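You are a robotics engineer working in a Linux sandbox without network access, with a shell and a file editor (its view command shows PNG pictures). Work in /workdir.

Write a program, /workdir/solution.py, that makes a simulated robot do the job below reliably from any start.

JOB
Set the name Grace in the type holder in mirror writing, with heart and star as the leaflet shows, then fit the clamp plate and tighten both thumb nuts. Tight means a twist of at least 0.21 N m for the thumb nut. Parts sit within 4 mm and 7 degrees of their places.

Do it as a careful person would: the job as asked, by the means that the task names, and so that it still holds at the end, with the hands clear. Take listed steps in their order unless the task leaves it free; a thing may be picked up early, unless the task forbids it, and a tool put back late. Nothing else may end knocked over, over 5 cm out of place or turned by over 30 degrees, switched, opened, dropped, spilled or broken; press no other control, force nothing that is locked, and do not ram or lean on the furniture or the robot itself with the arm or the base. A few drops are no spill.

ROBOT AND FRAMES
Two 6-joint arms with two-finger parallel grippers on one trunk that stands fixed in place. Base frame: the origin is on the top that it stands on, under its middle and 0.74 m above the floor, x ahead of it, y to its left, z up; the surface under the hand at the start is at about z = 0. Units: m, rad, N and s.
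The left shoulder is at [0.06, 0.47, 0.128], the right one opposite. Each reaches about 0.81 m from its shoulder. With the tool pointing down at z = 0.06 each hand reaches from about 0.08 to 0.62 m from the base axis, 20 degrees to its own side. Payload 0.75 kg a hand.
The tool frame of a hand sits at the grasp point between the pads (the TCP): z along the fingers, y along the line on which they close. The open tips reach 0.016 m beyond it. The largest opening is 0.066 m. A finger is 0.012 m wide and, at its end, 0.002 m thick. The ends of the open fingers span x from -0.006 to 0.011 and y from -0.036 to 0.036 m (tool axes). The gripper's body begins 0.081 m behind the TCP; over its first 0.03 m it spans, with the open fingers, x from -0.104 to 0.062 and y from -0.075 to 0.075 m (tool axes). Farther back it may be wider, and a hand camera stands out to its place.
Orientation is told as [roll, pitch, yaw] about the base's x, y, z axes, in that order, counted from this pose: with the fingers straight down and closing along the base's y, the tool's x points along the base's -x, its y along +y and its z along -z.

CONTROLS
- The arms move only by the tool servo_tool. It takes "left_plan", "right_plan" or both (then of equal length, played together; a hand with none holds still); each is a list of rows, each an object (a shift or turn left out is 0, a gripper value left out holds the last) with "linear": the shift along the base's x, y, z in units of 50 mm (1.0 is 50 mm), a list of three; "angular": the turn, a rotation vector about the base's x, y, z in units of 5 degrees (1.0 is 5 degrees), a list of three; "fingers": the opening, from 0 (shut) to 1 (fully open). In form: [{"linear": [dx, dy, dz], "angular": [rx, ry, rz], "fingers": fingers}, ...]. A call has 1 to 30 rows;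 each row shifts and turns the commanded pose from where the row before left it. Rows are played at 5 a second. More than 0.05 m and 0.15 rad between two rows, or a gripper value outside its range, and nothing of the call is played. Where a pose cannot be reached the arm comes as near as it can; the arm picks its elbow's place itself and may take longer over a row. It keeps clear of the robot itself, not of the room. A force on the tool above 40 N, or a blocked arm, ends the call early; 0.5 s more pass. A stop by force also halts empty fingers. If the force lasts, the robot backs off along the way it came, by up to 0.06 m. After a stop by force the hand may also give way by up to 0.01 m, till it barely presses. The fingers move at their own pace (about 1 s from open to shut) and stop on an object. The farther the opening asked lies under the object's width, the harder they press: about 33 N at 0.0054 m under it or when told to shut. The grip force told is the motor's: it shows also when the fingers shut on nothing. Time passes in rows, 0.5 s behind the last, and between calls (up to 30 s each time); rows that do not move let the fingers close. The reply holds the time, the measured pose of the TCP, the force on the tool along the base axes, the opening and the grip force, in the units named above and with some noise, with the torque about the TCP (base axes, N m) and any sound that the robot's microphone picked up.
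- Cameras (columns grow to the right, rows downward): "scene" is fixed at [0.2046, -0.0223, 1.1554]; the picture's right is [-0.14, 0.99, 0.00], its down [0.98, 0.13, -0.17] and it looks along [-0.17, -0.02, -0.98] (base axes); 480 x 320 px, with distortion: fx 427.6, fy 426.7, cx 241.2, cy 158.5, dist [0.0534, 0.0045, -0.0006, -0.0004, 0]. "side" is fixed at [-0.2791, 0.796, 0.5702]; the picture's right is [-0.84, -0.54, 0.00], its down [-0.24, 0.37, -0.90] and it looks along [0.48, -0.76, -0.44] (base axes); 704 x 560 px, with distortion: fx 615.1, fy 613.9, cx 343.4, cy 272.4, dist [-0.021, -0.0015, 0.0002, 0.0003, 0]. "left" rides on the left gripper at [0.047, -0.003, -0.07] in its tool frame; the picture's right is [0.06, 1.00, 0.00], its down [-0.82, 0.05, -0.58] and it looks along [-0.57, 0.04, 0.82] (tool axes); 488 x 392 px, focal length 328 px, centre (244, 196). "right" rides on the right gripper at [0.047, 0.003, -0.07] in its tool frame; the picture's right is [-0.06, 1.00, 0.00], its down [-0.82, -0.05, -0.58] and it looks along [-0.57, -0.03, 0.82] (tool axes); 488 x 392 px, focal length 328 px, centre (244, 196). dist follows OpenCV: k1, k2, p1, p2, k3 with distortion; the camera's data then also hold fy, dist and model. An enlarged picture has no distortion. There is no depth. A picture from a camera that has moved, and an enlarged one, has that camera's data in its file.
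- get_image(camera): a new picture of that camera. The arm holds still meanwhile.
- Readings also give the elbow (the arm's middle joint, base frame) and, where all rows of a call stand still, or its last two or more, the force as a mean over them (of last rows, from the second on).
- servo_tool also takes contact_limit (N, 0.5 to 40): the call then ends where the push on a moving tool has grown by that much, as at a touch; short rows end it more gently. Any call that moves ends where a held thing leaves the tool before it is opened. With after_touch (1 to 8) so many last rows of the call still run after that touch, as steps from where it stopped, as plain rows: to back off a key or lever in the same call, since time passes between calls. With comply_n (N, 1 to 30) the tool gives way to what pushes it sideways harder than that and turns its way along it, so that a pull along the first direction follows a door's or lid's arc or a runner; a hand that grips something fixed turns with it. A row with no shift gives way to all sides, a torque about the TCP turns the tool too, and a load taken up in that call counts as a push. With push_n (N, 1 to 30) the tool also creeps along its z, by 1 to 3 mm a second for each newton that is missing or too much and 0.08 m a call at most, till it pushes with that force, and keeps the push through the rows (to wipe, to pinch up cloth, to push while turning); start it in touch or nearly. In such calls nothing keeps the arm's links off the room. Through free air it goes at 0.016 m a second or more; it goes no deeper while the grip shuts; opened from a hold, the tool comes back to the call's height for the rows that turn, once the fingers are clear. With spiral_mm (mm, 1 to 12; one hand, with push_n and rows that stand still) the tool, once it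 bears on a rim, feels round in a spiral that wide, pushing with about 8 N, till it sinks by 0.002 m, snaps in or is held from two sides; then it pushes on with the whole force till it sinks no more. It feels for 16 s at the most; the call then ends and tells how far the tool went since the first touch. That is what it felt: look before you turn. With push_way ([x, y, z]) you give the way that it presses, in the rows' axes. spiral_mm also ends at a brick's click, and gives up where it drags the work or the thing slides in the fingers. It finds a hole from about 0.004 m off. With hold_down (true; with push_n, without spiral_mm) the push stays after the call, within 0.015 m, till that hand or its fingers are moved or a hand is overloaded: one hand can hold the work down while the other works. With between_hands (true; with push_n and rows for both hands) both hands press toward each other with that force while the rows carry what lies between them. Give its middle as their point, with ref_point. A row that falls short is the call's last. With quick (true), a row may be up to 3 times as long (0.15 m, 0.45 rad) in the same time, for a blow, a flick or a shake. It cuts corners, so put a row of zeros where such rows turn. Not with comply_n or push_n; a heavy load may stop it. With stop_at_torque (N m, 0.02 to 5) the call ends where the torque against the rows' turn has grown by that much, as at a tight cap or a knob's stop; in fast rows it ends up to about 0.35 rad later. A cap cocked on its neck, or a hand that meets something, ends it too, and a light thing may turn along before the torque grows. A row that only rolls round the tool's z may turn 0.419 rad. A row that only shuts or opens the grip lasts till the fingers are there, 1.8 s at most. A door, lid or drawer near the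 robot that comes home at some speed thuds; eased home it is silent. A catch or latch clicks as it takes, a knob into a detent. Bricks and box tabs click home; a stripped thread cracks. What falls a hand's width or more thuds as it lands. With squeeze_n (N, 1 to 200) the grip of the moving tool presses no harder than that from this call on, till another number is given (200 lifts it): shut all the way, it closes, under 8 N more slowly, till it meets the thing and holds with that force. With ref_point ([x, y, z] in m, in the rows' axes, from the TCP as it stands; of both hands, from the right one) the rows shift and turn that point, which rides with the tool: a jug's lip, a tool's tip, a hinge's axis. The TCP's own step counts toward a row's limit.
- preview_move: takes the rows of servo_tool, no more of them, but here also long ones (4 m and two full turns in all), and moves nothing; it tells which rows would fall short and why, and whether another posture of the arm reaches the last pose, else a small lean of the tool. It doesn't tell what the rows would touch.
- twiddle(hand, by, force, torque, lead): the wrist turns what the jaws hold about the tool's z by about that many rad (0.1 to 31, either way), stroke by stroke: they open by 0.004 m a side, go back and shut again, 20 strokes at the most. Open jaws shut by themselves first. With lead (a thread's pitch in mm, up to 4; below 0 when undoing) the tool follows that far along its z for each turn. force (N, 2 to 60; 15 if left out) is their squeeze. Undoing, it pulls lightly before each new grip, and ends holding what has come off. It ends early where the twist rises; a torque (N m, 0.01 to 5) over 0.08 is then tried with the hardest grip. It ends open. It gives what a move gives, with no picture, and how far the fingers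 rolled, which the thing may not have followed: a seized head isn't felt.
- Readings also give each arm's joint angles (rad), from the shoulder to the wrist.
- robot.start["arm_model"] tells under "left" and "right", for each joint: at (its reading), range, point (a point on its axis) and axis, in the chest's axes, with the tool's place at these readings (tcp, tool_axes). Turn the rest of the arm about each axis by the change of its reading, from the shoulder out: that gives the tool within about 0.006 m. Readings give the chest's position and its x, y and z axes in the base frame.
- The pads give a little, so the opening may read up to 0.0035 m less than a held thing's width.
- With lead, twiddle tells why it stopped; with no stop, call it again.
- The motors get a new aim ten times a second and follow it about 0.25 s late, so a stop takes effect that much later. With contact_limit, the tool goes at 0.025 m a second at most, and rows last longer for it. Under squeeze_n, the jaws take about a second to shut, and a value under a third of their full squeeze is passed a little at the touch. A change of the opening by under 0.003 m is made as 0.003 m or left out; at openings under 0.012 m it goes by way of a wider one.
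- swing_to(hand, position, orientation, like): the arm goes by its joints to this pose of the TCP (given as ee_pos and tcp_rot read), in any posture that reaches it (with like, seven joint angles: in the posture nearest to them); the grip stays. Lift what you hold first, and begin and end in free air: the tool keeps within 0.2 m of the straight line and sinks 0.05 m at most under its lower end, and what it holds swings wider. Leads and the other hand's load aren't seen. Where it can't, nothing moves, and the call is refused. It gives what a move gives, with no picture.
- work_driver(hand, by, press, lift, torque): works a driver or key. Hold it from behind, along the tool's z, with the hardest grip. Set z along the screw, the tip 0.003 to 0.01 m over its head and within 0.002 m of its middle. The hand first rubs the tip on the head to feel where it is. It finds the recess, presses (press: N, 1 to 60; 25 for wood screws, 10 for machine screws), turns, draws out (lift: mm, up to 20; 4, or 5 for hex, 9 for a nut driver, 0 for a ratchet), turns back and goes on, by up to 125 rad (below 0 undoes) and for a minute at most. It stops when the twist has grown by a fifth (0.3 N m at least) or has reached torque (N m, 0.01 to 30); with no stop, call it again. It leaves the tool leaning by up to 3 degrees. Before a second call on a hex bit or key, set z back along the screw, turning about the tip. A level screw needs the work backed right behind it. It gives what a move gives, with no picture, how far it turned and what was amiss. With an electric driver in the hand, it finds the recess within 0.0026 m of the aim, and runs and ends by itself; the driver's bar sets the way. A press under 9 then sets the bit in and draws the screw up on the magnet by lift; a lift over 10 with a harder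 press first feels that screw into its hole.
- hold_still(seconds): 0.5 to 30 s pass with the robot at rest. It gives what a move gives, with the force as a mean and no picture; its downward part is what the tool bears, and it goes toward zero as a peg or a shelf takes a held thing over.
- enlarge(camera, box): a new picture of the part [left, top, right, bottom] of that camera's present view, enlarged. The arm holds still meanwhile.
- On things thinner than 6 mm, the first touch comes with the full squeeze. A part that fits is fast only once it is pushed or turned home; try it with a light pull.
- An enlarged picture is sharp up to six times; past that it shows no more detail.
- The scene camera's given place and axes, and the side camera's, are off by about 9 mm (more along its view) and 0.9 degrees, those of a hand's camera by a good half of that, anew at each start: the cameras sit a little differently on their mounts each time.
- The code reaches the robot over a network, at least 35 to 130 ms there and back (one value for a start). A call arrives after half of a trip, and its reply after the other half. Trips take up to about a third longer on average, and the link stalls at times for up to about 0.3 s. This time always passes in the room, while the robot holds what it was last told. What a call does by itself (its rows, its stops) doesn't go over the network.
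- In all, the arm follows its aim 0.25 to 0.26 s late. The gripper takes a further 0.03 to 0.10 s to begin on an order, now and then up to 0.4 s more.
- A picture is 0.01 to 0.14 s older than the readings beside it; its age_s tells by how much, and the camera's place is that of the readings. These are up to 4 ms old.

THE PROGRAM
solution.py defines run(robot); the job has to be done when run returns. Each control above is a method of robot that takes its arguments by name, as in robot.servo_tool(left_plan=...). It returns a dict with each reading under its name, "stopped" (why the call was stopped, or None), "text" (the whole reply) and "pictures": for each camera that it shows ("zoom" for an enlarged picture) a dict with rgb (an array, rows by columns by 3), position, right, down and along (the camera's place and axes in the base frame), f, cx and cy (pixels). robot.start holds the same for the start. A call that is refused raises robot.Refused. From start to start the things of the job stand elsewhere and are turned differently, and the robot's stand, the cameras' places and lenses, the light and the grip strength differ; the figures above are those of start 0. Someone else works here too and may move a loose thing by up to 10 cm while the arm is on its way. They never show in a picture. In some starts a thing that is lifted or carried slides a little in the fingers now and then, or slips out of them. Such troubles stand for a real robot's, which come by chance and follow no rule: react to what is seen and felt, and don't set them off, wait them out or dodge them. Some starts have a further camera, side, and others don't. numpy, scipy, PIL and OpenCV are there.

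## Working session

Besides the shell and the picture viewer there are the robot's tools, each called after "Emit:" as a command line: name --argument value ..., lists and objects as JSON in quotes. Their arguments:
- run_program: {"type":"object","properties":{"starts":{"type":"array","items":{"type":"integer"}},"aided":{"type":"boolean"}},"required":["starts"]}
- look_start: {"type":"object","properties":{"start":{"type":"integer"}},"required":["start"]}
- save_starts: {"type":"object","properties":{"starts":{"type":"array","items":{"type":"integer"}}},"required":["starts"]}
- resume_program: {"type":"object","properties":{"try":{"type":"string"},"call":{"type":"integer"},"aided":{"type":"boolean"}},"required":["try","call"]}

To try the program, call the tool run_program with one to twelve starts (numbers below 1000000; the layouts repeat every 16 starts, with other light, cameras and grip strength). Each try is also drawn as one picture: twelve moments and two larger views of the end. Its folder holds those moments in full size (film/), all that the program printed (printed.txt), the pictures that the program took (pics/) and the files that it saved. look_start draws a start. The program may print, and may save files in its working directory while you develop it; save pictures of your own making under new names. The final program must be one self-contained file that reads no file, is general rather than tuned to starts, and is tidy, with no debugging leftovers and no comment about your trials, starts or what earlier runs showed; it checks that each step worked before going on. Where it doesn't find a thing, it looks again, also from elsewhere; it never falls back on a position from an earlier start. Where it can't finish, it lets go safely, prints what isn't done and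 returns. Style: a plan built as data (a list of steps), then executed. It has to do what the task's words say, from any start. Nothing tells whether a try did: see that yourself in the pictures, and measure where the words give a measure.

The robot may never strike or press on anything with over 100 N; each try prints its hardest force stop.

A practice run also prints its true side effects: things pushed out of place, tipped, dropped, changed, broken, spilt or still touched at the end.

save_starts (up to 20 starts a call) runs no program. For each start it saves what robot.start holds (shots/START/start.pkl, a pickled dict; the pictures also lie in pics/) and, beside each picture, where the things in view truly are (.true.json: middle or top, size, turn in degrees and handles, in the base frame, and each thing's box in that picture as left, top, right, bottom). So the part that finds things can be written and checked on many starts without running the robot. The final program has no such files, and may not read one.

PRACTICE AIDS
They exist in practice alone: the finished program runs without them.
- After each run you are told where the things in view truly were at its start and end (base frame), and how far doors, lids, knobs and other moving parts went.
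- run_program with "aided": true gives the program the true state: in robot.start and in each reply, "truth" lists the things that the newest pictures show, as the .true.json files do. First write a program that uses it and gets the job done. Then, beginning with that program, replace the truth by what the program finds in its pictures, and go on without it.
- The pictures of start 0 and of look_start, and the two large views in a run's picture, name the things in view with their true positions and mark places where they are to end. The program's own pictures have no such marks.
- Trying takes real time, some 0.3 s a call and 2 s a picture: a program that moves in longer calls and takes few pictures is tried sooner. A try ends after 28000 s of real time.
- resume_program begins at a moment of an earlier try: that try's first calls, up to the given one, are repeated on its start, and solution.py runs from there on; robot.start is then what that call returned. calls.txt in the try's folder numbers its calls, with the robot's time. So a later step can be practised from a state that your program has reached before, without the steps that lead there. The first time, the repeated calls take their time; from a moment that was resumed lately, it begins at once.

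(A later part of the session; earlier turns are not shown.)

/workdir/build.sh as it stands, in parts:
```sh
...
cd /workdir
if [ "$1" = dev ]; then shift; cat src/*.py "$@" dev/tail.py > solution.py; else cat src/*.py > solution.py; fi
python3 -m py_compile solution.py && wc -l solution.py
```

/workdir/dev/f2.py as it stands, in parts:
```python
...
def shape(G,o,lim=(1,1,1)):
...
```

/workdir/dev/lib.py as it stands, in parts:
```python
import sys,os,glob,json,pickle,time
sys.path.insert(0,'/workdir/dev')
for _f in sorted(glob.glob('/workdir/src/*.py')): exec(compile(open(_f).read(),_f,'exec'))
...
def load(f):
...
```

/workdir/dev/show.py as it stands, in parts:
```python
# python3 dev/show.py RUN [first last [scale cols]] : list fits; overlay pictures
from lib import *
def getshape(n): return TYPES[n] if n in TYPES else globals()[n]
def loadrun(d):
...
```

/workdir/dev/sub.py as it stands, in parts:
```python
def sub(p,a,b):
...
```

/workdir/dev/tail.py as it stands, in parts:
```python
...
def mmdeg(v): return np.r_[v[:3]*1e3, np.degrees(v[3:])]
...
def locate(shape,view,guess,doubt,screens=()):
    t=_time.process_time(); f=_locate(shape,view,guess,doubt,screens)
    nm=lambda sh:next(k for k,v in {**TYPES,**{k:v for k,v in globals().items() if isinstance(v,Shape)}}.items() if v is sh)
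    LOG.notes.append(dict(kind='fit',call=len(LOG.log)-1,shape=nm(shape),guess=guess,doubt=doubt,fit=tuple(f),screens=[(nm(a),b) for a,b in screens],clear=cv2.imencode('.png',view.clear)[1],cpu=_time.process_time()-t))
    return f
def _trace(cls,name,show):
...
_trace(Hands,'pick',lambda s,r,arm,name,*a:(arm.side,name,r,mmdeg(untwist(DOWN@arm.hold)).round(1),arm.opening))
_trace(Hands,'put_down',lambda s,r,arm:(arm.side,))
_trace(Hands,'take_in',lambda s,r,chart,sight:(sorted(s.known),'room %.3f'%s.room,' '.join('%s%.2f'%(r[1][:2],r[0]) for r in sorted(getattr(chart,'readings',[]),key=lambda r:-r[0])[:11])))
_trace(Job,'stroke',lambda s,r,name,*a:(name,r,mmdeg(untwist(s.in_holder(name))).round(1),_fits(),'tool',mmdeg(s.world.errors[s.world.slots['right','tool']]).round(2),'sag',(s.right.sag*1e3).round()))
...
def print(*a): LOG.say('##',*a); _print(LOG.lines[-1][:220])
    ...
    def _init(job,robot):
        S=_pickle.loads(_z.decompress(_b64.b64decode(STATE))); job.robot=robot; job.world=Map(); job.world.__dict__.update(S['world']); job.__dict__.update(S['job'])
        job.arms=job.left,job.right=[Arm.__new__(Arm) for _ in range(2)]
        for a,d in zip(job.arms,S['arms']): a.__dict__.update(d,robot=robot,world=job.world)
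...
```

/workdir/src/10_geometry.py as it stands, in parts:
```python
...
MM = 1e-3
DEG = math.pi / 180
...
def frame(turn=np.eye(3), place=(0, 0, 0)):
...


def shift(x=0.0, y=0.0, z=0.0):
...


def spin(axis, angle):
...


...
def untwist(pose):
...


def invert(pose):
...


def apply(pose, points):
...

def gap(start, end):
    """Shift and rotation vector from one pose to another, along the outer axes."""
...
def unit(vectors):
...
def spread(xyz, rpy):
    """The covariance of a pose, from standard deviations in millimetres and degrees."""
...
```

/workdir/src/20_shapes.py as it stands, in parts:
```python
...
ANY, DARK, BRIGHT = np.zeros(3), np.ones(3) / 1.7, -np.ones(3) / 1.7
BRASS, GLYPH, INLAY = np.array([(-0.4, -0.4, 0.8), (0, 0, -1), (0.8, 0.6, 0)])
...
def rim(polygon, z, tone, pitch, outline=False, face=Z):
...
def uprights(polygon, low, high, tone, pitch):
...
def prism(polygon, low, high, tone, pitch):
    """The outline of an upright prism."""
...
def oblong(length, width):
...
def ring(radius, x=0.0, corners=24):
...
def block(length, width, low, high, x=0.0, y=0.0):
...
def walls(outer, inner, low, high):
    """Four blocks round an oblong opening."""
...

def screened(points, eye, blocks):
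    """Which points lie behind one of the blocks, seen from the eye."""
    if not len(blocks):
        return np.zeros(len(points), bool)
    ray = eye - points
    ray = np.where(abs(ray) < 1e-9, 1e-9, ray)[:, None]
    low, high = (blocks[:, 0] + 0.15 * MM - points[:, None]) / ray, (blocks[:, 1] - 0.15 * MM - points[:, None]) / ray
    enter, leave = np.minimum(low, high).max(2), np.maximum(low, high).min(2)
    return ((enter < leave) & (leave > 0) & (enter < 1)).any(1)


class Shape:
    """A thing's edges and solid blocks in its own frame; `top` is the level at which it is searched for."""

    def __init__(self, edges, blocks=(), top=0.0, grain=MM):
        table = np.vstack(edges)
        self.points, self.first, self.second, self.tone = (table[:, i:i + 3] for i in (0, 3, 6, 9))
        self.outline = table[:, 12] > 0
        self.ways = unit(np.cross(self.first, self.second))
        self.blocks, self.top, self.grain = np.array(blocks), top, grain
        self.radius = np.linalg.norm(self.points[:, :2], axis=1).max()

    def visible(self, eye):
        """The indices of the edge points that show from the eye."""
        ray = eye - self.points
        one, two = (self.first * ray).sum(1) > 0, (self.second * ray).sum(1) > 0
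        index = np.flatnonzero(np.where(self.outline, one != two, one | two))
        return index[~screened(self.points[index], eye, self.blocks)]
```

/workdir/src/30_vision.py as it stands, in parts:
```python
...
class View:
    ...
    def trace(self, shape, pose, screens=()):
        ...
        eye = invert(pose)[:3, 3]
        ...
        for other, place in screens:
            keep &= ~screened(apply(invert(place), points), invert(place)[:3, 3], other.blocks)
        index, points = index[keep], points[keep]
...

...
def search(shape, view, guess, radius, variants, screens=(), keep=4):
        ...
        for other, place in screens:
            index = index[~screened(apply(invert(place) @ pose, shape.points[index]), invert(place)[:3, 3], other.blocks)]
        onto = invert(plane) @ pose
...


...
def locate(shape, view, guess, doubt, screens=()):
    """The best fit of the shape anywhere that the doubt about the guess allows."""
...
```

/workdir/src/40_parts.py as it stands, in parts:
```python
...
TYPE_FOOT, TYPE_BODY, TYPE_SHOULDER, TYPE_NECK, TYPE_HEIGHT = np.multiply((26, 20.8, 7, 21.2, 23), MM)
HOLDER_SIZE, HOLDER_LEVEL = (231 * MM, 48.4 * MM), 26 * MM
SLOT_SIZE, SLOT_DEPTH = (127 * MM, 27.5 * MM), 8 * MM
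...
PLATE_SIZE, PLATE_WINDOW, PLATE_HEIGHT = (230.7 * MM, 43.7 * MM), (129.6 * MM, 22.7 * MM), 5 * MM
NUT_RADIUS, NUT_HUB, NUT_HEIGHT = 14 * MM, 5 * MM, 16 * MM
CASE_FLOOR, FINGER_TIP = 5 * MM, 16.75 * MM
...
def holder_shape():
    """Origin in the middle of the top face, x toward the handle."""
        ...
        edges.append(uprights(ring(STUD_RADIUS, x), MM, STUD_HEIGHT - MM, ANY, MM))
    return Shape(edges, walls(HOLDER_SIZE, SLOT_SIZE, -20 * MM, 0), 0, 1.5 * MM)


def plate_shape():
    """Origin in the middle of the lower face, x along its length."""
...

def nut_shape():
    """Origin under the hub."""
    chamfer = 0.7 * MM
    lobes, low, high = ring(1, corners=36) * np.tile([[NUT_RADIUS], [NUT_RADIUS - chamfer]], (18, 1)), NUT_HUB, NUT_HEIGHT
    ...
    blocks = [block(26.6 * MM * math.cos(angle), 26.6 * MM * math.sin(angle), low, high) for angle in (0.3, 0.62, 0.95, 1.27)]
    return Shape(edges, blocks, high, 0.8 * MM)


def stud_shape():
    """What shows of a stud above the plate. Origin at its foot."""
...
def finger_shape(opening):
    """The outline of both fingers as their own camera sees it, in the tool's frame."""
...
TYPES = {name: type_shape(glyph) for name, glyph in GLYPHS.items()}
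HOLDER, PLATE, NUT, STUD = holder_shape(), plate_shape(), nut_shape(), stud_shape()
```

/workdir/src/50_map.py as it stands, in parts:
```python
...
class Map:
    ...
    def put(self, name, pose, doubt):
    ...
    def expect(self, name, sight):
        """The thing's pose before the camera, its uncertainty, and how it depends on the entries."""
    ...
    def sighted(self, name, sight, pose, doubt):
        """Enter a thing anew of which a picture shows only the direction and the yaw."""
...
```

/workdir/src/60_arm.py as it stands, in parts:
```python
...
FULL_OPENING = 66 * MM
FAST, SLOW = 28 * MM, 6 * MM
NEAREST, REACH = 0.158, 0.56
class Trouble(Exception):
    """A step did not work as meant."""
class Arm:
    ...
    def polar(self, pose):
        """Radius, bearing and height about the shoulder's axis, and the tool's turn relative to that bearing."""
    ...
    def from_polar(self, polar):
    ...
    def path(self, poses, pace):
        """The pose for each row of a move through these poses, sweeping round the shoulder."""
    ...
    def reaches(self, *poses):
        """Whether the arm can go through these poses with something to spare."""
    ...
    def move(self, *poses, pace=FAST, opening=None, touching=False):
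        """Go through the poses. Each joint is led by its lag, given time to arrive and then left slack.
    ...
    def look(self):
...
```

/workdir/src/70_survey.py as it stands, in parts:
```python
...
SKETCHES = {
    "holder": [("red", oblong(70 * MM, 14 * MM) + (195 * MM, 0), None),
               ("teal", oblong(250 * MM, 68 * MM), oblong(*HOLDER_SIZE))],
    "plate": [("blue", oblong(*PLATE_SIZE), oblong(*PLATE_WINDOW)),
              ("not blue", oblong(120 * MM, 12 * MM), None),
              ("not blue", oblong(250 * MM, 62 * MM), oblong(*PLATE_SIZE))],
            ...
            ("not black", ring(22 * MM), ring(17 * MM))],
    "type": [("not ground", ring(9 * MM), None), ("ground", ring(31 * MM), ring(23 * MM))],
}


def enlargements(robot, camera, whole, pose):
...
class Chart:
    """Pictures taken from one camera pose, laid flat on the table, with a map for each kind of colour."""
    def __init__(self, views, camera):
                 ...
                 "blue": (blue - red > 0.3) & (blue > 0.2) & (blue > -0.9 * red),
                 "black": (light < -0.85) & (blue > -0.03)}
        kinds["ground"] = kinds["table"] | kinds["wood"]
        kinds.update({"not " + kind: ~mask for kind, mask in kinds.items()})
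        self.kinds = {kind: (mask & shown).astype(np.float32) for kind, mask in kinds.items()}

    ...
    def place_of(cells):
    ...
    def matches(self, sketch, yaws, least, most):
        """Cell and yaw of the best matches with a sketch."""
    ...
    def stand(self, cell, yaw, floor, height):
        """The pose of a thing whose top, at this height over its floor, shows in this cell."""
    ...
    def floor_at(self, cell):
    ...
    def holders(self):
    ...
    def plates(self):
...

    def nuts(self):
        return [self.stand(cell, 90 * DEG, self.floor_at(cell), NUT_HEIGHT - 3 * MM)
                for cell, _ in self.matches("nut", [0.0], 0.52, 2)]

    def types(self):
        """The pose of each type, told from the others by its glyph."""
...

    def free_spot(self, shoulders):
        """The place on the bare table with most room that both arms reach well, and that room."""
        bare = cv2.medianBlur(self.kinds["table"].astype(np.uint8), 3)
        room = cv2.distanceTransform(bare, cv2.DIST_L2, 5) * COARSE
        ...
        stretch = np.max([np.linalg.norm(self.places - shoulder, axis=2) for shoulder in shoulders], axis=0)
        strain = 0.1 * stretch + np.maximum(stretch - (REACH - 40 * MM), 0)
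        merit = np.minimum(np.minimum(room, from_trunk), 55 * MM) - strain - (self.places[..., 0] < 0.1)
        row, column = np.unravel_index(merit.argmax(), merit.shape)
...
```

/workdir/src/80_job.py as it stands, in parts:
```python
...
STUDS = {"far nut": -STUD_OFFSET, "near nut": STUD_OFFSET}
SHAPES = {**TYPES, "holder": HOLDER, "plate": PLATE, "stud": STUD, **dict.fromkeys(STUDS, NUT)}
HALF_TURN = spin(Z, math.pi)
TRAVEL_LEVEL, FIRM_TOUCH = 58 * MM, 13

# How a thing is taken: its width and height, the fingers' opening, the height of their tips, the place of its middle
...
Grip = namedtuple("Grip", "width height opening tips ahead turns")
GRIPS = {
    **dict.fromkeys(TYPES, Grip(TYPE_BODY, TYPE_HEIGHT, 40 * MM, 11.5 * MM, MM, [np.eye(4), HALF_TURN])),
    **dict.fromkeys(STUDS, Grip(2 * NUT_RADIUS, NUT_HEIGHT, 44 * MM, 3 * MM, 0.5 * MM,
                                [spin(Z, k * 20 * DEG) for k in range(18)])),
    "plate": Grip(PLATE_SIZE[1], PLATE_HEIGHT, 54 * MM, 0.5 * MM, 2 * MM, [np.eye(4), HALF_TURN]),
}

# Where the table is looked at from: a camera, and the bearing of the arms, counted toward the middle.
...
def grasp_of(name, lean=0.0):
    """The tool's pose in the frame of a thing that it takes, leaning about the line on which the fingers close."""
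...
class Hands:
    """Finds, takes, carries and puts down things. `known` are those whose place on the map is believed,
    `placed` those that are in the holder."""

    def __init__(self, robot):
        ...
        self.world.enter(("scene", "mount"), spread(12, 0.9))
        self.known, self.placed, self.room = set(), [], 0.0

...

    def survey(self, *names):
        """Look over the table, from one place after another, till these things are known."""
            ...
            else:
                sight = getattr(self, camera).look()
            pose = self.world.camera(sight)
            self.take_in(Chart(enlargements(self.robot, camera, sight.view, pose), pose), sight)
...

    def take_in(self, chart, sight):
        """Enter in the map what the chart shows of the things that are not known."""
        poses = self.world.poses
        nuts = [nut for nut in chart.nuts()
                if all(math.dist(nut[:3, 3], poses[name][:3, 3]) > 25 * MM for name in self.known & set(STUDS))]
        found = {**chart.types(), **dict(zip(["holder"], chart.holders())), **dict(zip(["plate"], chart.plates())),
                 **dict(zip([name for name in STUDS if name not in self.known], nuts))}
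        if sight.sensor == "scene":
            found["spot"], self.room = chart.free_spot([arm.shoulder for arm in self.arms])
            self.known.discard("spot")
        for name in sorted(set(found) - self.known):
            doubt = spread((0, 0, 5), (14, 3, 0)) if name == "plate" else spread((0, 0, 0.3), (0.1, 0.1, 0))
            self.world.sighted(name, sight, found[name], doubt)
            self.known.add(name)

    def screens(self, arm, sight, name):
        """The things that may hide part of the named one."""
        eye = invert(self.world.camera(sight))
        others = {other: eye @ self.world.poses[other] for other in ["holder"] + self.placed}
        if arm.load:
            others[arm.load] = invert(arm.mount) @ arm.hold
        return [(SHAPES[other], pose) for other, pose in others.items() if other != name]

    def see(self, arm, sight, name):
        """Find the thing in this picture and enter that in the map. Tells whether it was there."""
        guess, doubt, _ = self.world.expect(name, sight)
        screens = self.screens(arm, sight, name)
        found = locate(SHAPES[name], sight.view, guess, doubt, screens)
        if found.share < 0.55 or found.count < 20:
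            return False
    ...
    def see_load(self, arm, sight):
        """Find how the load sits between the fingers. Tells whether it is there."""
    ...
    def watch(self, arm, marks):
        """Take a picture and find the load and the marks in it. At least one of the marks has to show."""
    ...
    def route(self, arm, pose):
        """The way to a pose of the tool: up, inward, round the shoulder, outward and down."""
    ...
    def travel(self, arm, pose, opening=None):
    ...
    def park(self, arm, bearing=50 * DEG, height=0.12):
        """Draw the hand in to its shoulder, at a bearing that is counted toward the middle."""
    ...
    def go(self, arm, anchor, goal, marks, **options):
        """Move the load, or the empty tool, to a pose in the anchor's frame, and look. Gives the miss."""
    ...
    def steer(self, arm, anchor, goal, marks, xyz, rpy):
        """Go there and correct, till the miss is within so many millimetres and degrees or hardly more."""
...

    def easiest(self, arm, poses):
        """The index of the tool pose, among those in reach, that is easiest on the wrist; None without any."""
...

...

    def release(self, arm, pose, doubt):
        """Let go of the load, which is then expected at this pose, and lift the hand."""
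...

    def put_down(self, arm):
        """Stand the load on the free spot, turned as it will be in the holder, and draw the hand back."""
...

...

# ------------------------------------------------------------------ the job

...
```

View /workdir/tmp/a.png

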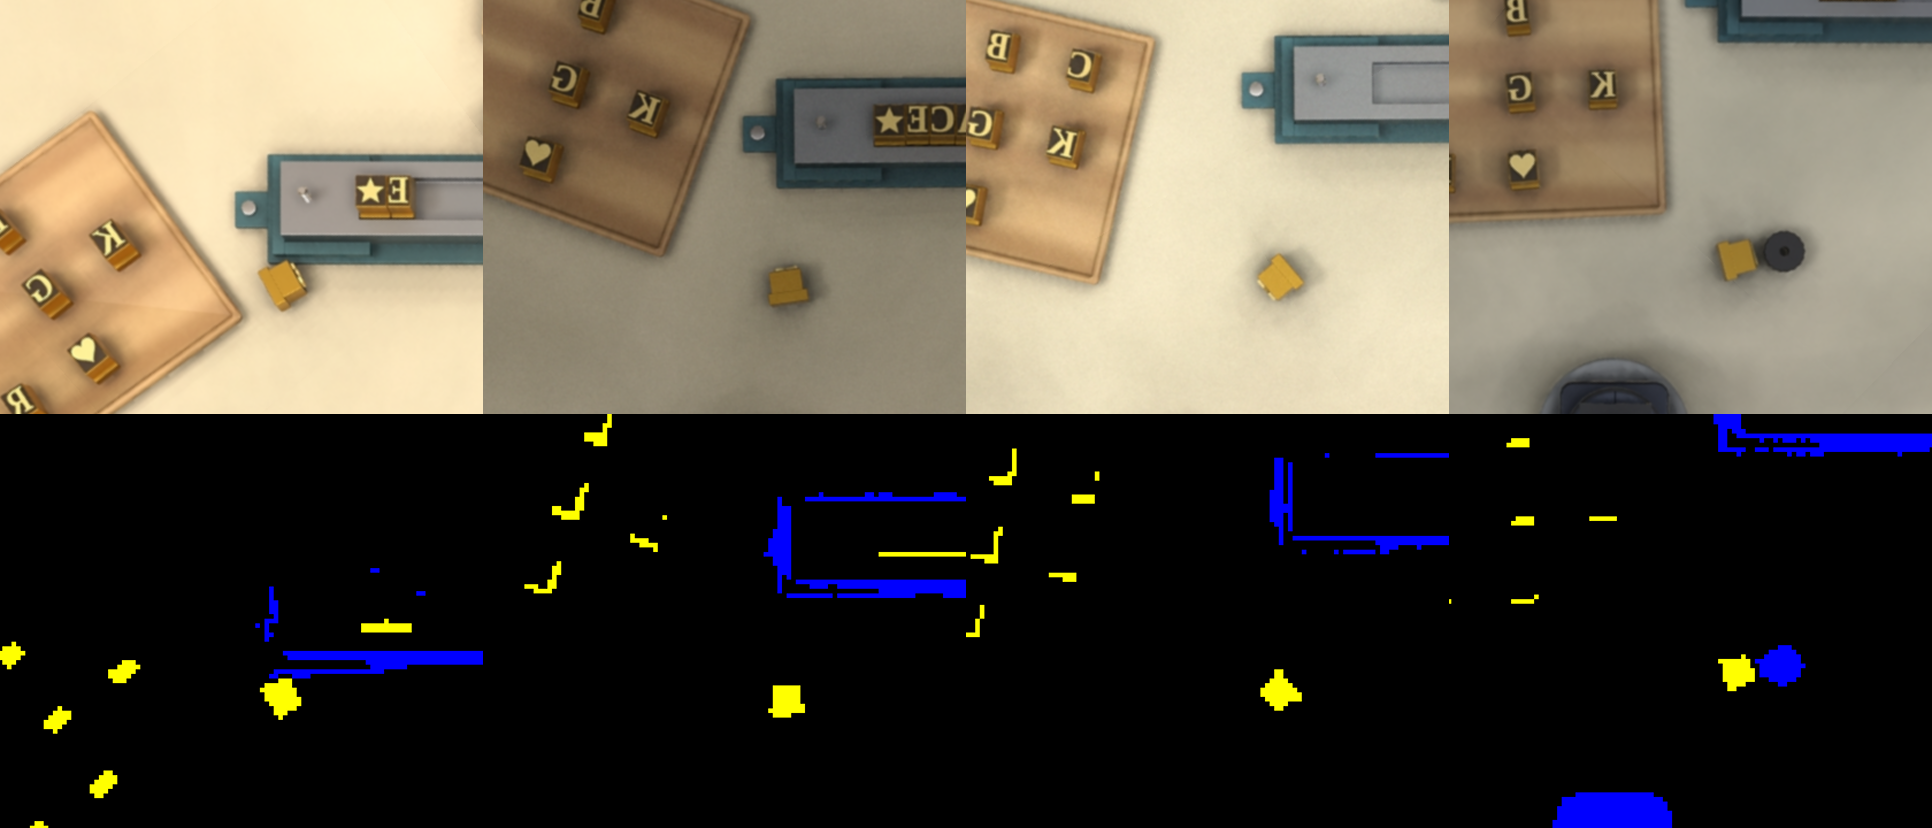

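```bash
cd /workdir && cp -r src tmp/src_034 && cat > tmp/ed.py <<'E'
import sys; sys.path.insert(0,'/workdir/dev')
from sub import sub
# ---- shapes
s=open('src/20_shapes.py').read(); i=s.index('def screened(')
open('src/20_shapes.py','w').write(s[:i]+'''class Shape:
    """A thing's edges and solid blocks, which lie at `rest` in its own frame.
    `top` is the level at which it is searched for."""

    def __init__(self, edges, blocks=(), top=0.0, grain=MM, rest=np.eye(4)):
        table = np.vstack(edges)
        self.points, self.tone, self.outline = apply(rest, table[:, :3]), table[:, 9:12], table[:, 12] > 0
        self.first, self.second = (table[:, i:i + 3] @ rest[:3, :3].T for i in (3, 6))
        self.ways = unit(np.cross(self.first, self.second))
        self.blocks, self.top, self.grain, self.rest = np.reshape(blocks, (-1, 2, 3)), top, grain, rest
        self.radius = np.linalg.norm(self.points[:, :2], axis=1).max()

    def hides(self, pose, points, eye=(0, 0, 0)):
        """Which points lie behind the thing, or in it, when it has this pose."""
        points, eye = (apply(invert(pose @ self.rest), each) for each in (points, eye))
        ray = np.where(abs(eye - points) < 1e-9, 1e-9, eye - points)[:, None]
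        low, high = ((self.blocks[:, side] + inset - points[:, None]) / ray for side, inset in ((0, 0.15 * MM), (1, -0.15 * MM)))
        enter, leave = np.minimum(low, high).max(2), np.maximum(low, high).min(2)
        return ((enter < leave) & (leave > 0) & (enter < 1)).any(1)

    def visible(self, eye):
        """The indices of the edge points that show from the eye."""
        ray = eye - self.points
        one, two = (self.first * ray).sum(1) > 0, (self.second * ray).sum(1) > 0
        index = np.flatnonzero(np.where(self.outline, one != two, one | two))
        return index[~self.hides(np.eye(4), self.points[index], eye)]


def tipped(points, angle):
    """The pose of a thing made of these points that is turned about its y and touches the ground."""
    return shift(z=-apply(spin(Y, angle), points)[:, 2].min()) @ spin(Y, angle)
''')
sub('src/30_vision.py','keep &= ~screened(apply(invert(place), points), invert(place)[:3, 3], other.blocks)','keep &= ~other.hides(place, points)')
sub('src/30_vision.py','index = index[~screened(apply(invert(place) @ pose, shape.points[index]), invert(place)[:3, 3], other.blocks)]','index = index[~other.hides(place, apply(pose, shape.points[index]))]')
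# ---- parts
sub('src/40_parts.py','''    return Shape(edges, walls(HOLDER_SIZE, SLOT_SIZE, -20 * MM, 0), 0, 1.5 * MM)
''','''    cradle, handle = block(244 * MM, 61 * MM, -26 * MM, -10 * MM), block(125 * MM, 22 * MM, -20 * MM, -MM, x=178 * MM)
    return Shape(edges, walls(HOLDER_SIZE, SLOT_SIZE, -20 * MM, 0) + [cradle, handle], 0, 1.5 * MM)
''')
sub('src/40_parts.py','''def nut_shape():
    """Origin under the hub."""
''','''def nut_drawing():
    """A nut's edges and blocks. Origin under the hub."""
''')
sub('src/40_parts.py','''    return Shape(edges, blocks, high, 0.8 * MM)
''','''    return edges, blocks


def fallen_shape(edges, blocks, middle, turn, angle):
    """A thing that was turned about its z and has tipped toward -x. Origin on the ground under the point of its axis
    that lies at `middle`."""
    rest, points = spin(Z, turn) @ shift(z=-middle), np.vstack(edges)[:, :3]
    rest = tipped(apply(rest, points), -angle) @ rest
    return Shape(edges, blocks, apply(rest, points)[:, 2].max() / 2, 0.7 * MM, rest)


def fallen_type(shape, turn, angle):
    foot, body = oblong(shape.width, TYPE_FOOT), oblong(shape.width, TYPE_BODY)
    feet = prism(foot, 0, TYPE_SHOULDER, BRASS, MM)
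    edges = [rim(oblong(shape.width - 1.2 * MM, TYPE_BODY - 1.2 * MM), TYPE_NECK, ANY, MM),
             rim(body, TYPE_NECK, ANY, MM, True), uprights(body, TYPE_SHOULDER, TYPE_NECK, BRASS, MM),
             feet[(feet[:, 2] < TYPE_SHOULDER) | (abs(feet[:, 1]) > TYPE_BODY / 2)]]
    return fallen_shape(edges, shape.blocks, 16 * MM, turn, angle)


def fallen_nut(angle):
    edges, blocks = nut_drawing()
    edges += [rim(ring(HUB_RADIUS), 0, ANY, MM, True, -Z), uprights(ring(HUB_RADIUS), 0, NUT_HUB, ANY, MM),
              rim(ring(3.3 * MM)[::-1], 0, BRIGHT, MM, face=-Z)]
    return fallen_shape(edges, blocks + [block(10 * MM, 10 * MM, 0, NUT_HUB)], 10.5 * MM, 0, angle)
''')
sub('src/40_parts.py','NUT_RADIUS, NUT_HUB, NUT_HEIGHT = 14 * MM, 5 * MM, 16 * MM','NUT_RADIUS, HUB_RADIUS, NUT_HUB, NUT_HEIGHT = np.multiply((14, 7, 5, 16), MM)')
sub('src/40_parts.py','HOLDER, PLATE, NUT, STUD = holder_shape(), plate_shape(), nut_shape(), stud_shape()','HOLDER, PLATE, NUT, STUD = holder_shape(), plate_shape(), Shape(*nut_drawing(), NUT_HEIGHT, 0.8 * MM), stud_shape()')
# ---- survey
sub('src/70_survey.py','''    "type": [("not ground", ring(9 * MM), None), ("ground", ring(31 * MM), ring(23 * MM))],
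''','''    "type": [("not ground", ring(9 * MM), None), ("ground", ring(31 * MM), ring(23 * MM))],
    "fallen type": [("brass", ring(9 * MM), None), ("not brass", ring(19 * MM), ring(15 * MM))],
    "fallen nut": [("black", ring(6 * MM), None), ("not black", ring(21 * MM), ring(16 * MM))],
''')
sub('src/70_survey.py','''                 "black": (light < -0.85) & (blue > -0.03)}
        kinds["ground"] = kinds["table"] | kinds["wood"]
''','''                 "brass": (red > 0) & (blue < -0.55)}
        kinds["black"] = (light < -0.85) & (blue > -0.03) & ~kinds["teal"] & ~kinds["blue"]
        kinds["ground"] = kinds["table"] | kinds["wood"]
''')
sub('src/70_survey.py','''    def nuts(self):
        return [self.stand(cell, 90 * DEG, self.floor_at(cell), NUT_HEIGHT - 3 * MM)
                for cell, _ in self.matches("nut", [0.0], 0.52, 2)]
''','''    def patches(self, sketch, least, most):
        """The places of small things that match a sketch."""
        return [self.stand(cell, 90 * DEG, self.floor_at(cell), 13 * MM) for cell, _ in self.matches(sketch, [0.0], least, most)]
''')
sub('src/70_survey.py','''    def free_spot(self, shoulders):
        """The place on the bare table with most room that both arms reach well, and that room."""
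''','''    def free_spot(self, shoulders, enough):
        """A place on the bare table that these arms reach well, with enough room if possible, and that room."""
''')
sub('src/70_survey.py','''        strain = 0.1 * stretch + np''','''        strain = 0.1 * abs(stretch - 0.36) + np''')
sub('src/70_survey.py','''from_trunk), 55 * MM) - strain''','''from_trunk), enough) - strain''')
# ---- job
J='src/80_job.py'
sub(J,'''SHAPES = {**TYPES, "holder": HOLDER, "plate": PLATE, "stud": STUD, **dict.fromkeys(STUDS, NUT)}
HALF_TURN = spin(Z, math.pi)
''','''SHAPES = {**TYPES, "holder": HOLDER, "plate": PLATE, "stud": STUD, **dict.fromkeys(STUDS, NUT)}
HALF_TURN = spin(Z, math.pi)
QUARTERS = [np.eye(4), HALF_TURN, spin(Z, 90 * DEG), spin(Z, -90 * DEG)]
''')
sub(J,'''Grip(TYPE_BODY, TYPE_HEIGHT, 40 * MM, 11.5 * MM, MM, [np.eye(4), HALF_TURN])''','''Grip(TYPE_BODY, TYPE_HEIGHT, 40 * MM, 11.5 * MM, MM, QUARTERS)''')
sub(J,'''0.5 * MM, 2 * MM, [np.eye(4), HALF_TURN]),
}
''','''0.5 * MM, 2 * MM, QUARTERS[:2]),
}

# The shape and the grip for each way in which a thing may lie after a fall.
ACROSS = QUARTERS[:2] + [shift(4.5 * MM) @ turn for turn in QUARTERS[2:]]
FALLEN = {
    **{name: {
        f"{name} on its side": (fallen_type(shape, 0, 90 * DEG), Grip(TYPE_HEIGHT, shape.width, 36 * MM, 7 * MM, MM, ACROSS)),
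        f"{name} on its end": (fallen_type(shape, 90 * DEG, 100 * DEG), Grip(TYPE_HEIGHT, 25 * MM, 36 * MM, 9 * MM, MM, ACROSS)),
        f"{name} on its head": (fallen_type(shape, 90 * DEG, math.pi), Grip(TYPE_FOOT, TYPE_HEIGHT, 38 * MM, 9 * MM, MM, QUARTERS)),
    } for name, shape in TYPES.items()},
    **{name: {
        f"{name} on its rim": (fallen_nut(90 * DEG), GRIPS[name]._replace(height=2 * NUT_RADIUS, tips=8 * MM, turns=QUARTERS[:2])),
        f"{name} on its head": (fallen_nut(math.pi), GRIPS[name]._replace(tips=4 * MM)),
    } for name in STUDS},
}
SHAPES.update({way: shape for ways in FALLEN.values() for way, (shape, _) in ways.items()})
GRIPS.update({way: grip for ways in FALLEN.values() for way, (_, grip) in ways.items()})
# To stand a thing up, the hand takes it leaning by the first angle and turns it by the second.
LEAN, TIP = -42 * DEG, 82 * DEG
''')
sub(J,'''    `placed` those that are in the holder."""
''','''    `unsure` those of them that may have fallen over, `placed` those that are in the holder."""
''')
sub(J,'self.known, self.placed, self.room = set(), [], 0.0','self.known, self.unsure, self.placed, self.room = set(), set(), [], 0.0')
sub(J,'''                sight = getattr(self, camera).look()
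''','''                arm = getattr(self, camera)
                if not arm.load:
                    arm.grip(FULL_OPENING)
                sight = arm.look()
''')
s=open(J).read(); i=s.index('    def take_in('); j=s.index('    def screens(')
s=s[:i]+'''    def take_in(self, chart, sight):
        """Enter in the map what the chart shows of the things that are not known."""
        poses = self.world.poses

        def new_nuts(*sketch):
            return [nut for nut in chart.patches(*sketch)
                    if all(math.dist(nut[:3, 3], poses[name][:3, 3]) > 22 * MM for name in self.known & set(STUDS))]

        found = {**chart.types(), **dict(zip(["holder"], chart.holders())), **dict(zip(["plate"], chart.plates())),
                 **dict(zip([name for name in STUDS if name not in self.known], new_nuts("nut", 0.52, 2)))}
        for name in sorted(FALLEN.keys() & poses.keys() - self.known):
            if name not in found and sight.sensor == "scene":
                patches = chart.patches("fallen type", 0.72, 2) if name in TYPES else new_nuts("fallen nut", 0.72, 5)
                found.update(zip([name], sorted(patches, key=lambda patch: math.dist(patch[:3, 3], poses[name][:3, 3]))))
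                self.unsure.add(name)
            elif name in STUDS:
                self.unsure.add(name)
        if sight.sensor == "scene":
            found["spot"], self.room = chart.free_spot([arm.shoulder for arm in self.arms], 55 * MM)
            found["yard"], _ = chart.free_spot([self.left.shoulder], 150 * MM)
            self.known -= {"spot", "yard"}
        for name in sorted(set(found) - self.known):
            doubt = spread((0, 0, 5), (14, 3, 0)) if name == "plate" else spread((0, 0, 0.3), (0.1, 0.1, 0))
            if name in FALLEN and name in poses:
                doubt = spread((0, 0, 2), (3, 3, 0))
            self.world.sighted(name, sight, found[name], doubt)
            self.known.add(name)

'''+s[j:]
i=s.index('    def easiest('); j=s.index('    def release(')
s=s[:i]+'''    def reaches(self, arm, pose):
        return arm.reaches(*self.route(arm, pose))

    # -------------------------------------------------------------- taking and putting down

    def crowding(self, name, grasp):
        """How many points of the open fingers would meet other things."""
        poses = self.world.poses
        fingers = apply(poses[name] @ grasp, finger_shape(GRIPS[name].opening + 3 * MM).points)
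        return sum(SHAPES[other].hides(poses[other], fingers, poses[name][:3, 3] + Z).sum()
                   for other in self.known & SHAPES.keys() - {name})

    def choose(self, arm, name, turns, leans):
        """The grasp that is in reach, leaves the fingers room and is easiest on the wrist; None without any."""
        pose = self.world.poses[name]
        least = min(self.crowding(name, turn @ grasp_of(name)) for turn in GRIPS[name].turns)
        easy = -np.sign(arm.shoulder[1]) * 45 * DEG * (arm.polar(pose)[0] > 0.24)
        for lean in leans:
            grasps = [turn @ grasp_of(name, lean * DEG) for turn in turns]
            grasps = [grasp for grasp in grasps if self.crowding(name, grasp) <= least + 3]
            for grasp in sorted(grasps, key=lambda grasp: abs(arm.polar(pose @ grasp)[5] - easy))[:9]:
                if self.reaches(arm, pose @ grasp):
                    return grasp
        return None

    def approach(self, arm, name, grasp):
        """Bring the open fingers round a thing, with the tool at `grasp` in its frame."""
        world, grip = self.world, GRIPS[name]
        clear = grip.height - grip.tips + 5 * MM
        looks = [(20 * MM, 110 * MM)] * (arm.doubt(name, world.poses[name] @ grasp) > 8 * MM) + [(0, 45 * MM)]
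        for back, height in looks:
            self.travel(arm, world.poses[name] @ grasp @ shift(back, 0, -clear - height), grip.opening)
            self.watch(arm, [name])
        self.steer(arm, name, grasp @ shift(z=-clear), [name], (2, 2, 3), 2)
        if name == "plate":
            for opening in (grip.opening, grip.width + 3 * MM):
                arm.grip(opening)
                self.go(arm, name, grasp @ shift(z=0.5 * MM), [name], touching=True)
        else:
            self.steer(arm, name, grasp, [name], 1.2, 1.5)

    def close_on(self, arm, name):
        """Shut the fingers. Tells whether they stopped at the thing; if not, they open again."""
        arm.grip(0)
        held = GRIPS[name].width / 2 < arm.opening < GRIPS[name].width + 1.5 * MM
        if not held:
            arm.grip(GRIPS[name].opening)
        return held

    def pick(self, arm, name, turns, leans=(0,)):
        """Take a thing in one of these ways. Tells whether any of them was in reach."""
        grasp = self.choose(arm, name, turns, leans)
        if grasp is None:
            return False
        self.approach(arm, name, grasp)
        hold = invert(arm.pose) @ self.world.poses[name]
        if not self.close_on(arm, name):
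            raise Trouble(f"the fingers did not close on {name}")
        arm.load, arm.hold = name, shift(y=invert(grasp)[1, 3] - hold[1, 3]) @ hold
        arm.move(shift(z=10 * MM) @ arm.pose, pace=SLOW)
        self.watch(arm, [])
        return True

'''+s[j:]
i=s.index('    def put_down('); j=s.index('# ------------------------------------------------------------------ the job')
s=s[:i]+'''    def put_down(self, arm, place="spot", ways=None):
        """Set the load on a free place, in the first of these ways that is in reach, and draw the hand back."""
        name = arm.load
        if self.room < SHAPES[name].radius + 5 * MM:
            raise Trouble(f"there is no room to put {name} down")
        goals = [self.world.poses[place] @ way for way in ways or GRIPS[name].turns]
        goal = next((goal for goal in goals if self.reaches(arm, goal @ invert(arm.hold))), goals[0])
        self.travel(arm, shift(z=12 * MM) @ goal @ invert(arm.hold))
        self.see_load(arm, arm.look())
        for depth in np.array([3, 7, 11]) * MM:
            arm.move(shift(z=-depth) @ goal @ invert(arm.hold), pace=SLOW, touching=True)
            x, y, z = gap(goal, arm.pose @ arm.hold)[:3]
            if z > 2.5 * MM - depth:
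                break
        self.release(arm, shift(x, y) @ goal, spread((3, 3, 0.2), (0.1, 0.1, 3)))
        self.park(arm)

    def inspect(self, arm, name):
        """See from two sides how a thing lies. Enters that in the map and gives its name."""
        world, sights = self.world, []
        radius, bearing, height = arm.polar(world.poses[name])[:3]
        for yaw in (-55 * DEG, 55 * DEG):
            above = arm.from_polar(np.array([radius, bearing, height + 75 * MM, 0, 0, yaw]))
            self.travel(arm, above @ shift(25 * MM), FULL_OPENING)
            sights.append(arm.look())

        def trial(way, turn):
            pose, share = world.poses[name] @ turn, 0.0
            for sight, doubt in zip(sights, (world.expect(name, sights[0])[1] + spread((5, 5, 0), (0, 0, 18)), spread(2.5, 3))):
                camera = world.camera(sight)
                found = locate(SHAPES[way], sight.view, invert(camera) @ pose, doubt, self.screens(arm, sight, name))
                pose, share = camera @ found.pose, share + found.share / 2
            return share, way, pose

        share, way, pose = max((trial(way, turn) for way in (name, *FALLEN[name]) for turn in QUARTERS), key=lambda each: each[0])
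        self.known.discard(name)
        if share < 0.55:
            raise Trouble(f"it is not clear how {name} lies")
        world.put(way, pose, spread((3, 3, 1.5), 2))
        return way

    def stand_up(self, name):
        """If a thing has fallen over, take it one stage nearer to standing: the right hand brings it to the free spot,
        the left one carries it to the yard, where the hand has room to lean, and tips it there toward its foot."""
        arm = self.left if self.left.polar(self.world.poses[name])[0] < REACH - 10 * MM else self.right
        way = self.inspect(arm, name)
        self.unsure.discard(name)
        if way == name:
            self.known.add(name)
        elif not self.pick(arm, way, GRIPS[way].turns, (0, 20, -20)):
            raise Trouble(f"{way} is out of reach")
        elif arm is self.right:
            self.put_down(arm)
        else:
            yaws = [spin(Z, yaw * DEG) for yaw in (90, 45, 135, 0, 180)]
            self.put_down(arm, "yard", yaws)
            tips = GRIPS[way].tips
            if self.pick(arm, way, [shift(3.5 * MM, 0, tips + MM) @ spin(Y, LEAN) @ shift(z=-tips)]):
                self.put_down(arm, "yard", [yaw @ tipped(SHAPES[way].points, TIP) for yaw in yaws])
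        self.park(arm)

    def fetch(self, name):
        """Get a thing into the right hand, held as it is to be fitted. What that hand cannot take so
        goes to the free spot first."""
        turns = GRIPS[name].turns
        fitting = [HALF_TURN] if name in TYPES else turns, (0, -20, 20) if name == "plate" else (0,)
        if self.right.load == name:
            return
        for arm in self.arms:
            if arm.load:
                self.put_down(arm)
        self.survey(name, "holder", "spot")
        for _ in range(5):
            if name in self.unsure:
                self.stand_up(name)
                self.survey(name)
        if name in self.unsure:
            raise Trouble(f"{name} does not stand up")
        self.park(self.left)
        if self.pick(self.right, name, *fitting):
            return
        self.park(self.right)
        for leans in ((0,), (20, -20)):
            for arm in self.arms:
                if self.pick(arm, name, turns, leans):
                    self.put_down(arm)
                    if self.pick(self.right, name, *fitting):
                        return
                    self.known.discard("spot")
                    raise Trouble(f"{name} is out of reach where it was put")
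        self.known.discard(name)
        raise Trouble(f"{name} is out of reach")

    def recover(self):
        """After trouble: lift the hands and find out what they still hold. What is held awry is put down."""
        for arm in self.arms:
            name = arm.load
            if name and arm.opening < GRIPS[name].width / 2:
                arm.load, arm.hold = None, np.eye(4)
            if not arm.load:
                arm.grip(max(arm.opening, 40 * MM))
            arm.move(shift(z=np.clip(0.09 - arm.pose[2, 3], 0, 30 * MM)) @ arm.pose, pace=2 * SLOW)
            if arm.load and not self.see_load(arm, arm.look()):
                self.put_down(arm)
            if not arm.load:
                self.known.discard(name)


'''+s[j:]
open(J,'w').write(s)
sub('dev/tail.py',"job.__dict__.update(S['job'])","job.unsure=set(); job.__dict__.update(S['job'])")
sub('dev/tail.py',"for k,v in {**TYPES,**{k:v for k,v in globals().items() if isinstance(v,Shape)}}.items()","for k,v in {**TYPES,**{k:v for k,v in globals().items() if isinstance(v,Shape)},**{k:v for k,v in SHAPES.items() if ' on its ' in k}}.items()")
sub('dev/tail.py',"_trace(Hands,'put_down',lambda s,r,arm:(arm.side,))","_trace(Hands,'put_down',lambda s,r,arm,*a:(arm.side,*a[:1],LOG.last[arm.side+'_ft_force']))\n_trace(Hands,'inspect',lambda s,r,arm,name:(arm.side,r,mmdeg(untwist(s.world.poses[r])).round(),' '.join('%s%.2f'%(n['shape'][-4:],n['fit'][1]) for n in LOG.notes if n['kind']=='fit' and n['call']==len(LOG.log)-1)))")
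sub('dev/tail.py',"'room %.3f'%s.room,","'unsure',s.unsure,'room %.3f'%s.room,[s.world.poses[k][:2,3].round(2) for k in('spot','yard') if k in s.world.poses],")
sub('dev/show.py',"TYPES[n] if n in TYPES else globals()[n]","SHAPES[n] if n in SHAPES else globals()[n]")
E
python3 tmp/ed.py && cat > dev/s5.py <<'E'
# patches, nuts and yard on stored mosaics
from lib import *
from show import loadrun
for d in sorted(sum([glob.glob('runs/'+a+'*') for a in sys.argv[1:]],[])):
    L,N,P=loadrun(d); I=[i for i in P if L[i][0]=='enlarge' and L[i][1]['camera']=='scene']
    for g in np.split(I,np.flatnonzero(np.diff(I)>1)+1)[:2]:
        V=[load(P[i]) for i in g]; ch=Chart(V,V[0].told)
        def sc(k):
            b=np.prod([ch.share(*a,0) for a in SKETCHES[k]],0); o=[]
            for _ in range(4): _,v,_,c=cv2.minMaxLoc(b); o.append('%.2f@%d,%d'%(v,*(ch.place_of(c)[:2]*100))); cv2.circle(b,c,8,0,-1)
            return ' '.join(o)
        y,r=ch.free_spot([np.array([.06,.47,0])],.15); s,q=ch.free_spot([np.array([.06,k,0]) for k in(.47,-.47)],.055)
        print(d[5:],g[0],'B',sc('fallen type')[:24],'| N',sc('nut')[:36],'| FN',sc('fallen nut'),'| yard',y[:2,3],round(r,2),'spot',s[:2,3],round(q,3))
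E
python3 dev/s5.py 033 034 032_start76 030
```

```text
030_start64 6 B 0.41@5,23 0.39@10,25 0.3 | N 0.92@-2,-19 0.92@22,2 0.52@11,-31 0. | FN 1.00@-2,-20 1.00@22,2 0.88@11,-32 0.86@33,-15 | yard [0.38 0.31] 0.16 spot [ 0.2  -0.03] 0.05
030_start64 65 B 0.41@5,23 0.39@10,25 0.3 | N 0.92@-2,-19 0.92@22,2 0.49@11,-31 0. | FN 1.00@-2,-20 1.00@22,2 0.86@33,-15 0.85@11,-32 | yard [0.38 0.31] 0.16 spot [ 0.23 -0.02] 0.035
030_start67 6 B 0.51@31,16 0.51@27,19 0. | N 1.00@42,-17 0.90@13,-35 0.34@-9,17 0 | FN 1.00@13,-35 1.00@59,-21 1.00@42,-17 0.82@-9,12 | yard [0.35 0.38] 0.15 spot [ 0.16 -0.  ] 0.06
030_start67 762 B 0.46@29,12 0.39@21,9 0.0 | N 0.31@-9,17 0.30@53,61 0.25@4,7 0.24@ | FN 1.00@59,-21 0.94@26,-4 0.88@12,58 0.85@-9,16 | yard [0.35 0.38] 0.15 spot [ 0.16 -0.  ] 0.06
032_start76 6 B 0.46@24,15 0.46@19,17 0. | N 0.93@25,-17 0.85@10,-18 0.40@19,-42  | FN 1.00@54,-23 1.00@9,-18 1.00@25,-17 0.79@0,48 | yard [0.28 0.34] 0.13 spot [ 0.15 -0.02] 0.053
033_start79 6 B 0.56@18,19 0.54@21,7 0.5 | N 1.00@16,-31 0.92@30,-17 0.26@-3,-38  | FN 1.00@15,-31 1.00@29,-17 1.00@57,-10 0.85@-11,46 | yard [0.38 0.3 ] 0.15 spot [ 0.15 -0.04] 0.05
033_start79 143 B 0.93@19,-2 0.54@21,7 0.5 | N 1.00@16,-31 0.92@30,-17 0.26@24,-37  | FN 1.00@15,-31 1.00@29,-17 1.00@57,-10 0.90@-11,46 | yard [0.38 0.3 ] 0.15 spot [ 0.14 -0.04] 0.044
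033_start90 6 B 0.32@20,18 0.27@21,6 0.2 | N 0.98@45,-20 0.95@12,-35 0.54@56,55 0 | FN 1.00@12,-35 1.00@45,-21 0.96@57,55 0.80@27,-41 | yard [0.37 0.32] 0.15 spot [ 0.15 -0.04] 0.052
033_start90 87 B 0.32@20,18 0.27@25,8 0.2 | N 0.98@45,-20 0.95@12,-35 0.55@57,55 0 | FN 1.00@12,-35 1.00@45,-21 0.96@57,55 0.69@-3,48 | yard [0.37 0.32] 0.15 spot [ 0.15 -0.04] 0.052
033_start92 6 B 0.44@27,14 0.41@23,16 0. | N 1.00@9,-18 0.98@25,-16 0.33@50,53 0. | FN 1.00@54,-23 1.00@9,-18 1.00@24,-17 0.84@-19,6 | yard [0.48 0.19] 0.15 spot [ 0.16 -0.01] 0.049
034_start100 6 B 0.39@21,21 0.29@17,9 0.2 | N 0.98@18,-32 0.98@37,-12 0.35@56,60 0 | FN 1.00@18,-32 1.00@59,-14 1.00@37,-12 0.93@19,59 | yard [0.41 0.29] 0.15 spot [ 0.16 -0.  ] 0.057
034_start102 6 B 0.49@33,13 0.46@28,15 0. | N 1.00@8,-20 1.00@41,-11 0.31@24,-39 0 | FN 1.00@57,-27 1.00@7,-21 1.00@41,-11 0.72@9,-57 | yard [0.34 0.35] 0.15 spot [ 0.16 -0.01] 0.055
034_start102 302 B 0.90@14,-4 0.43@26,10 0. | N 1.00@8,-20 1.00@41,-11 0.30@24,-38 0 | FN 1.00@57,-27 1.00@7,-21 1.00@41,-11 0.72@9,-57 | yard [0.34 0.35] 0.15 spot [0.14 0.01] 0.039
034_start103 6 B 0.39@32,13 0.37@27,14 0. | N 0.90@12,-29 0.87@19,-27 0.41@30,-43  | FN 1.00@11,-29 1.00@19,-28 1.00@59,-20 0.75@-3,-2 | yard [0.32 0.35] 0.15 spot [ 0.15 -0.02] 0.055
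034_start103 74 B 0.90@16,-9 0.39@32,13 0. | N 0.90@12,-29 0.89@19,-27 0.42@30,-43  | FN 1.00@11,-29 1.00@19,-28 1.00@59,-20 0.75@-2,-2 | yard [0.32 0.35] 0.15 spot [ 0.15 -0.02] 0.054
034_start104 6 B 0.49@33,14 0.41@29,2 0.4 | N 1.00@28,-17 0.97@9,-21 0.42@21,-41 0 | FN 1.00@8,-21 1.00@28,-17 1.00@53,-16 0.71@-7,0 | yard [0.28 0.33] 0.15 spot [0.16 0.  ] 0.055
034_start107 6 B 0.51@32,12 0.49@27,11 0. | N 0.97@37,-10 0.59@15,-19 0.36@30,-41  | FN 1.00@15,-19 1.00@37,-10 0.66@59,-23 0.62@30,-41 | yard [0.22 0.3 ] 0.14 spot [0.16 0.  ] 0.07
034_start109 6 B 0.24@26,14 0.22@27,1 0.2 | N 1.00@20,-45 0.97@21,-16 0.45@30,-43  | FN 1.00@20,-45 1.00@21,-16 0.69@30,-43 0.69@-12,-43 | yard [0.39 0.33] 0.16 spot [ 0.15 -0.03] 0.056
034_start110 6 B 0.24@27,0 0.24@27,10 0.2 | N 0.93@14,-35 0.92@13,-11 0.41@58,53 0 | FN 1.00@13,-35 1.00@12,-11 0.85@56,59 0.85@3,-57 | yard [0.38 0.31] 0.16 spot [ 0.13 -0.05] 0.032
034_start110 198 B 0.90@12,-8 0.22@21,5 0.2 | N 0.93@14,-35 0.82@13,-11 0.43@58,53 0 | FN 1.00@14,-35 1.00@12,-11 0.82@56,59 0.81@3,-57 | yard [0.38 0.31] 0.16 spot [ 0.13 -0.04] 0.032
034_start97 6 B 0.52@32,11 0.39@27,11 0. | N 1.00@20,-39 0.90@12,-32 0.42@29,-44  | FN 1.00@19,-40 1.00@12,-33 0.71@-3,1 0.71@-11,4 | yard [0.37 0.31] 0.15 spot [ 0.15 -0.04] 0.05
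```

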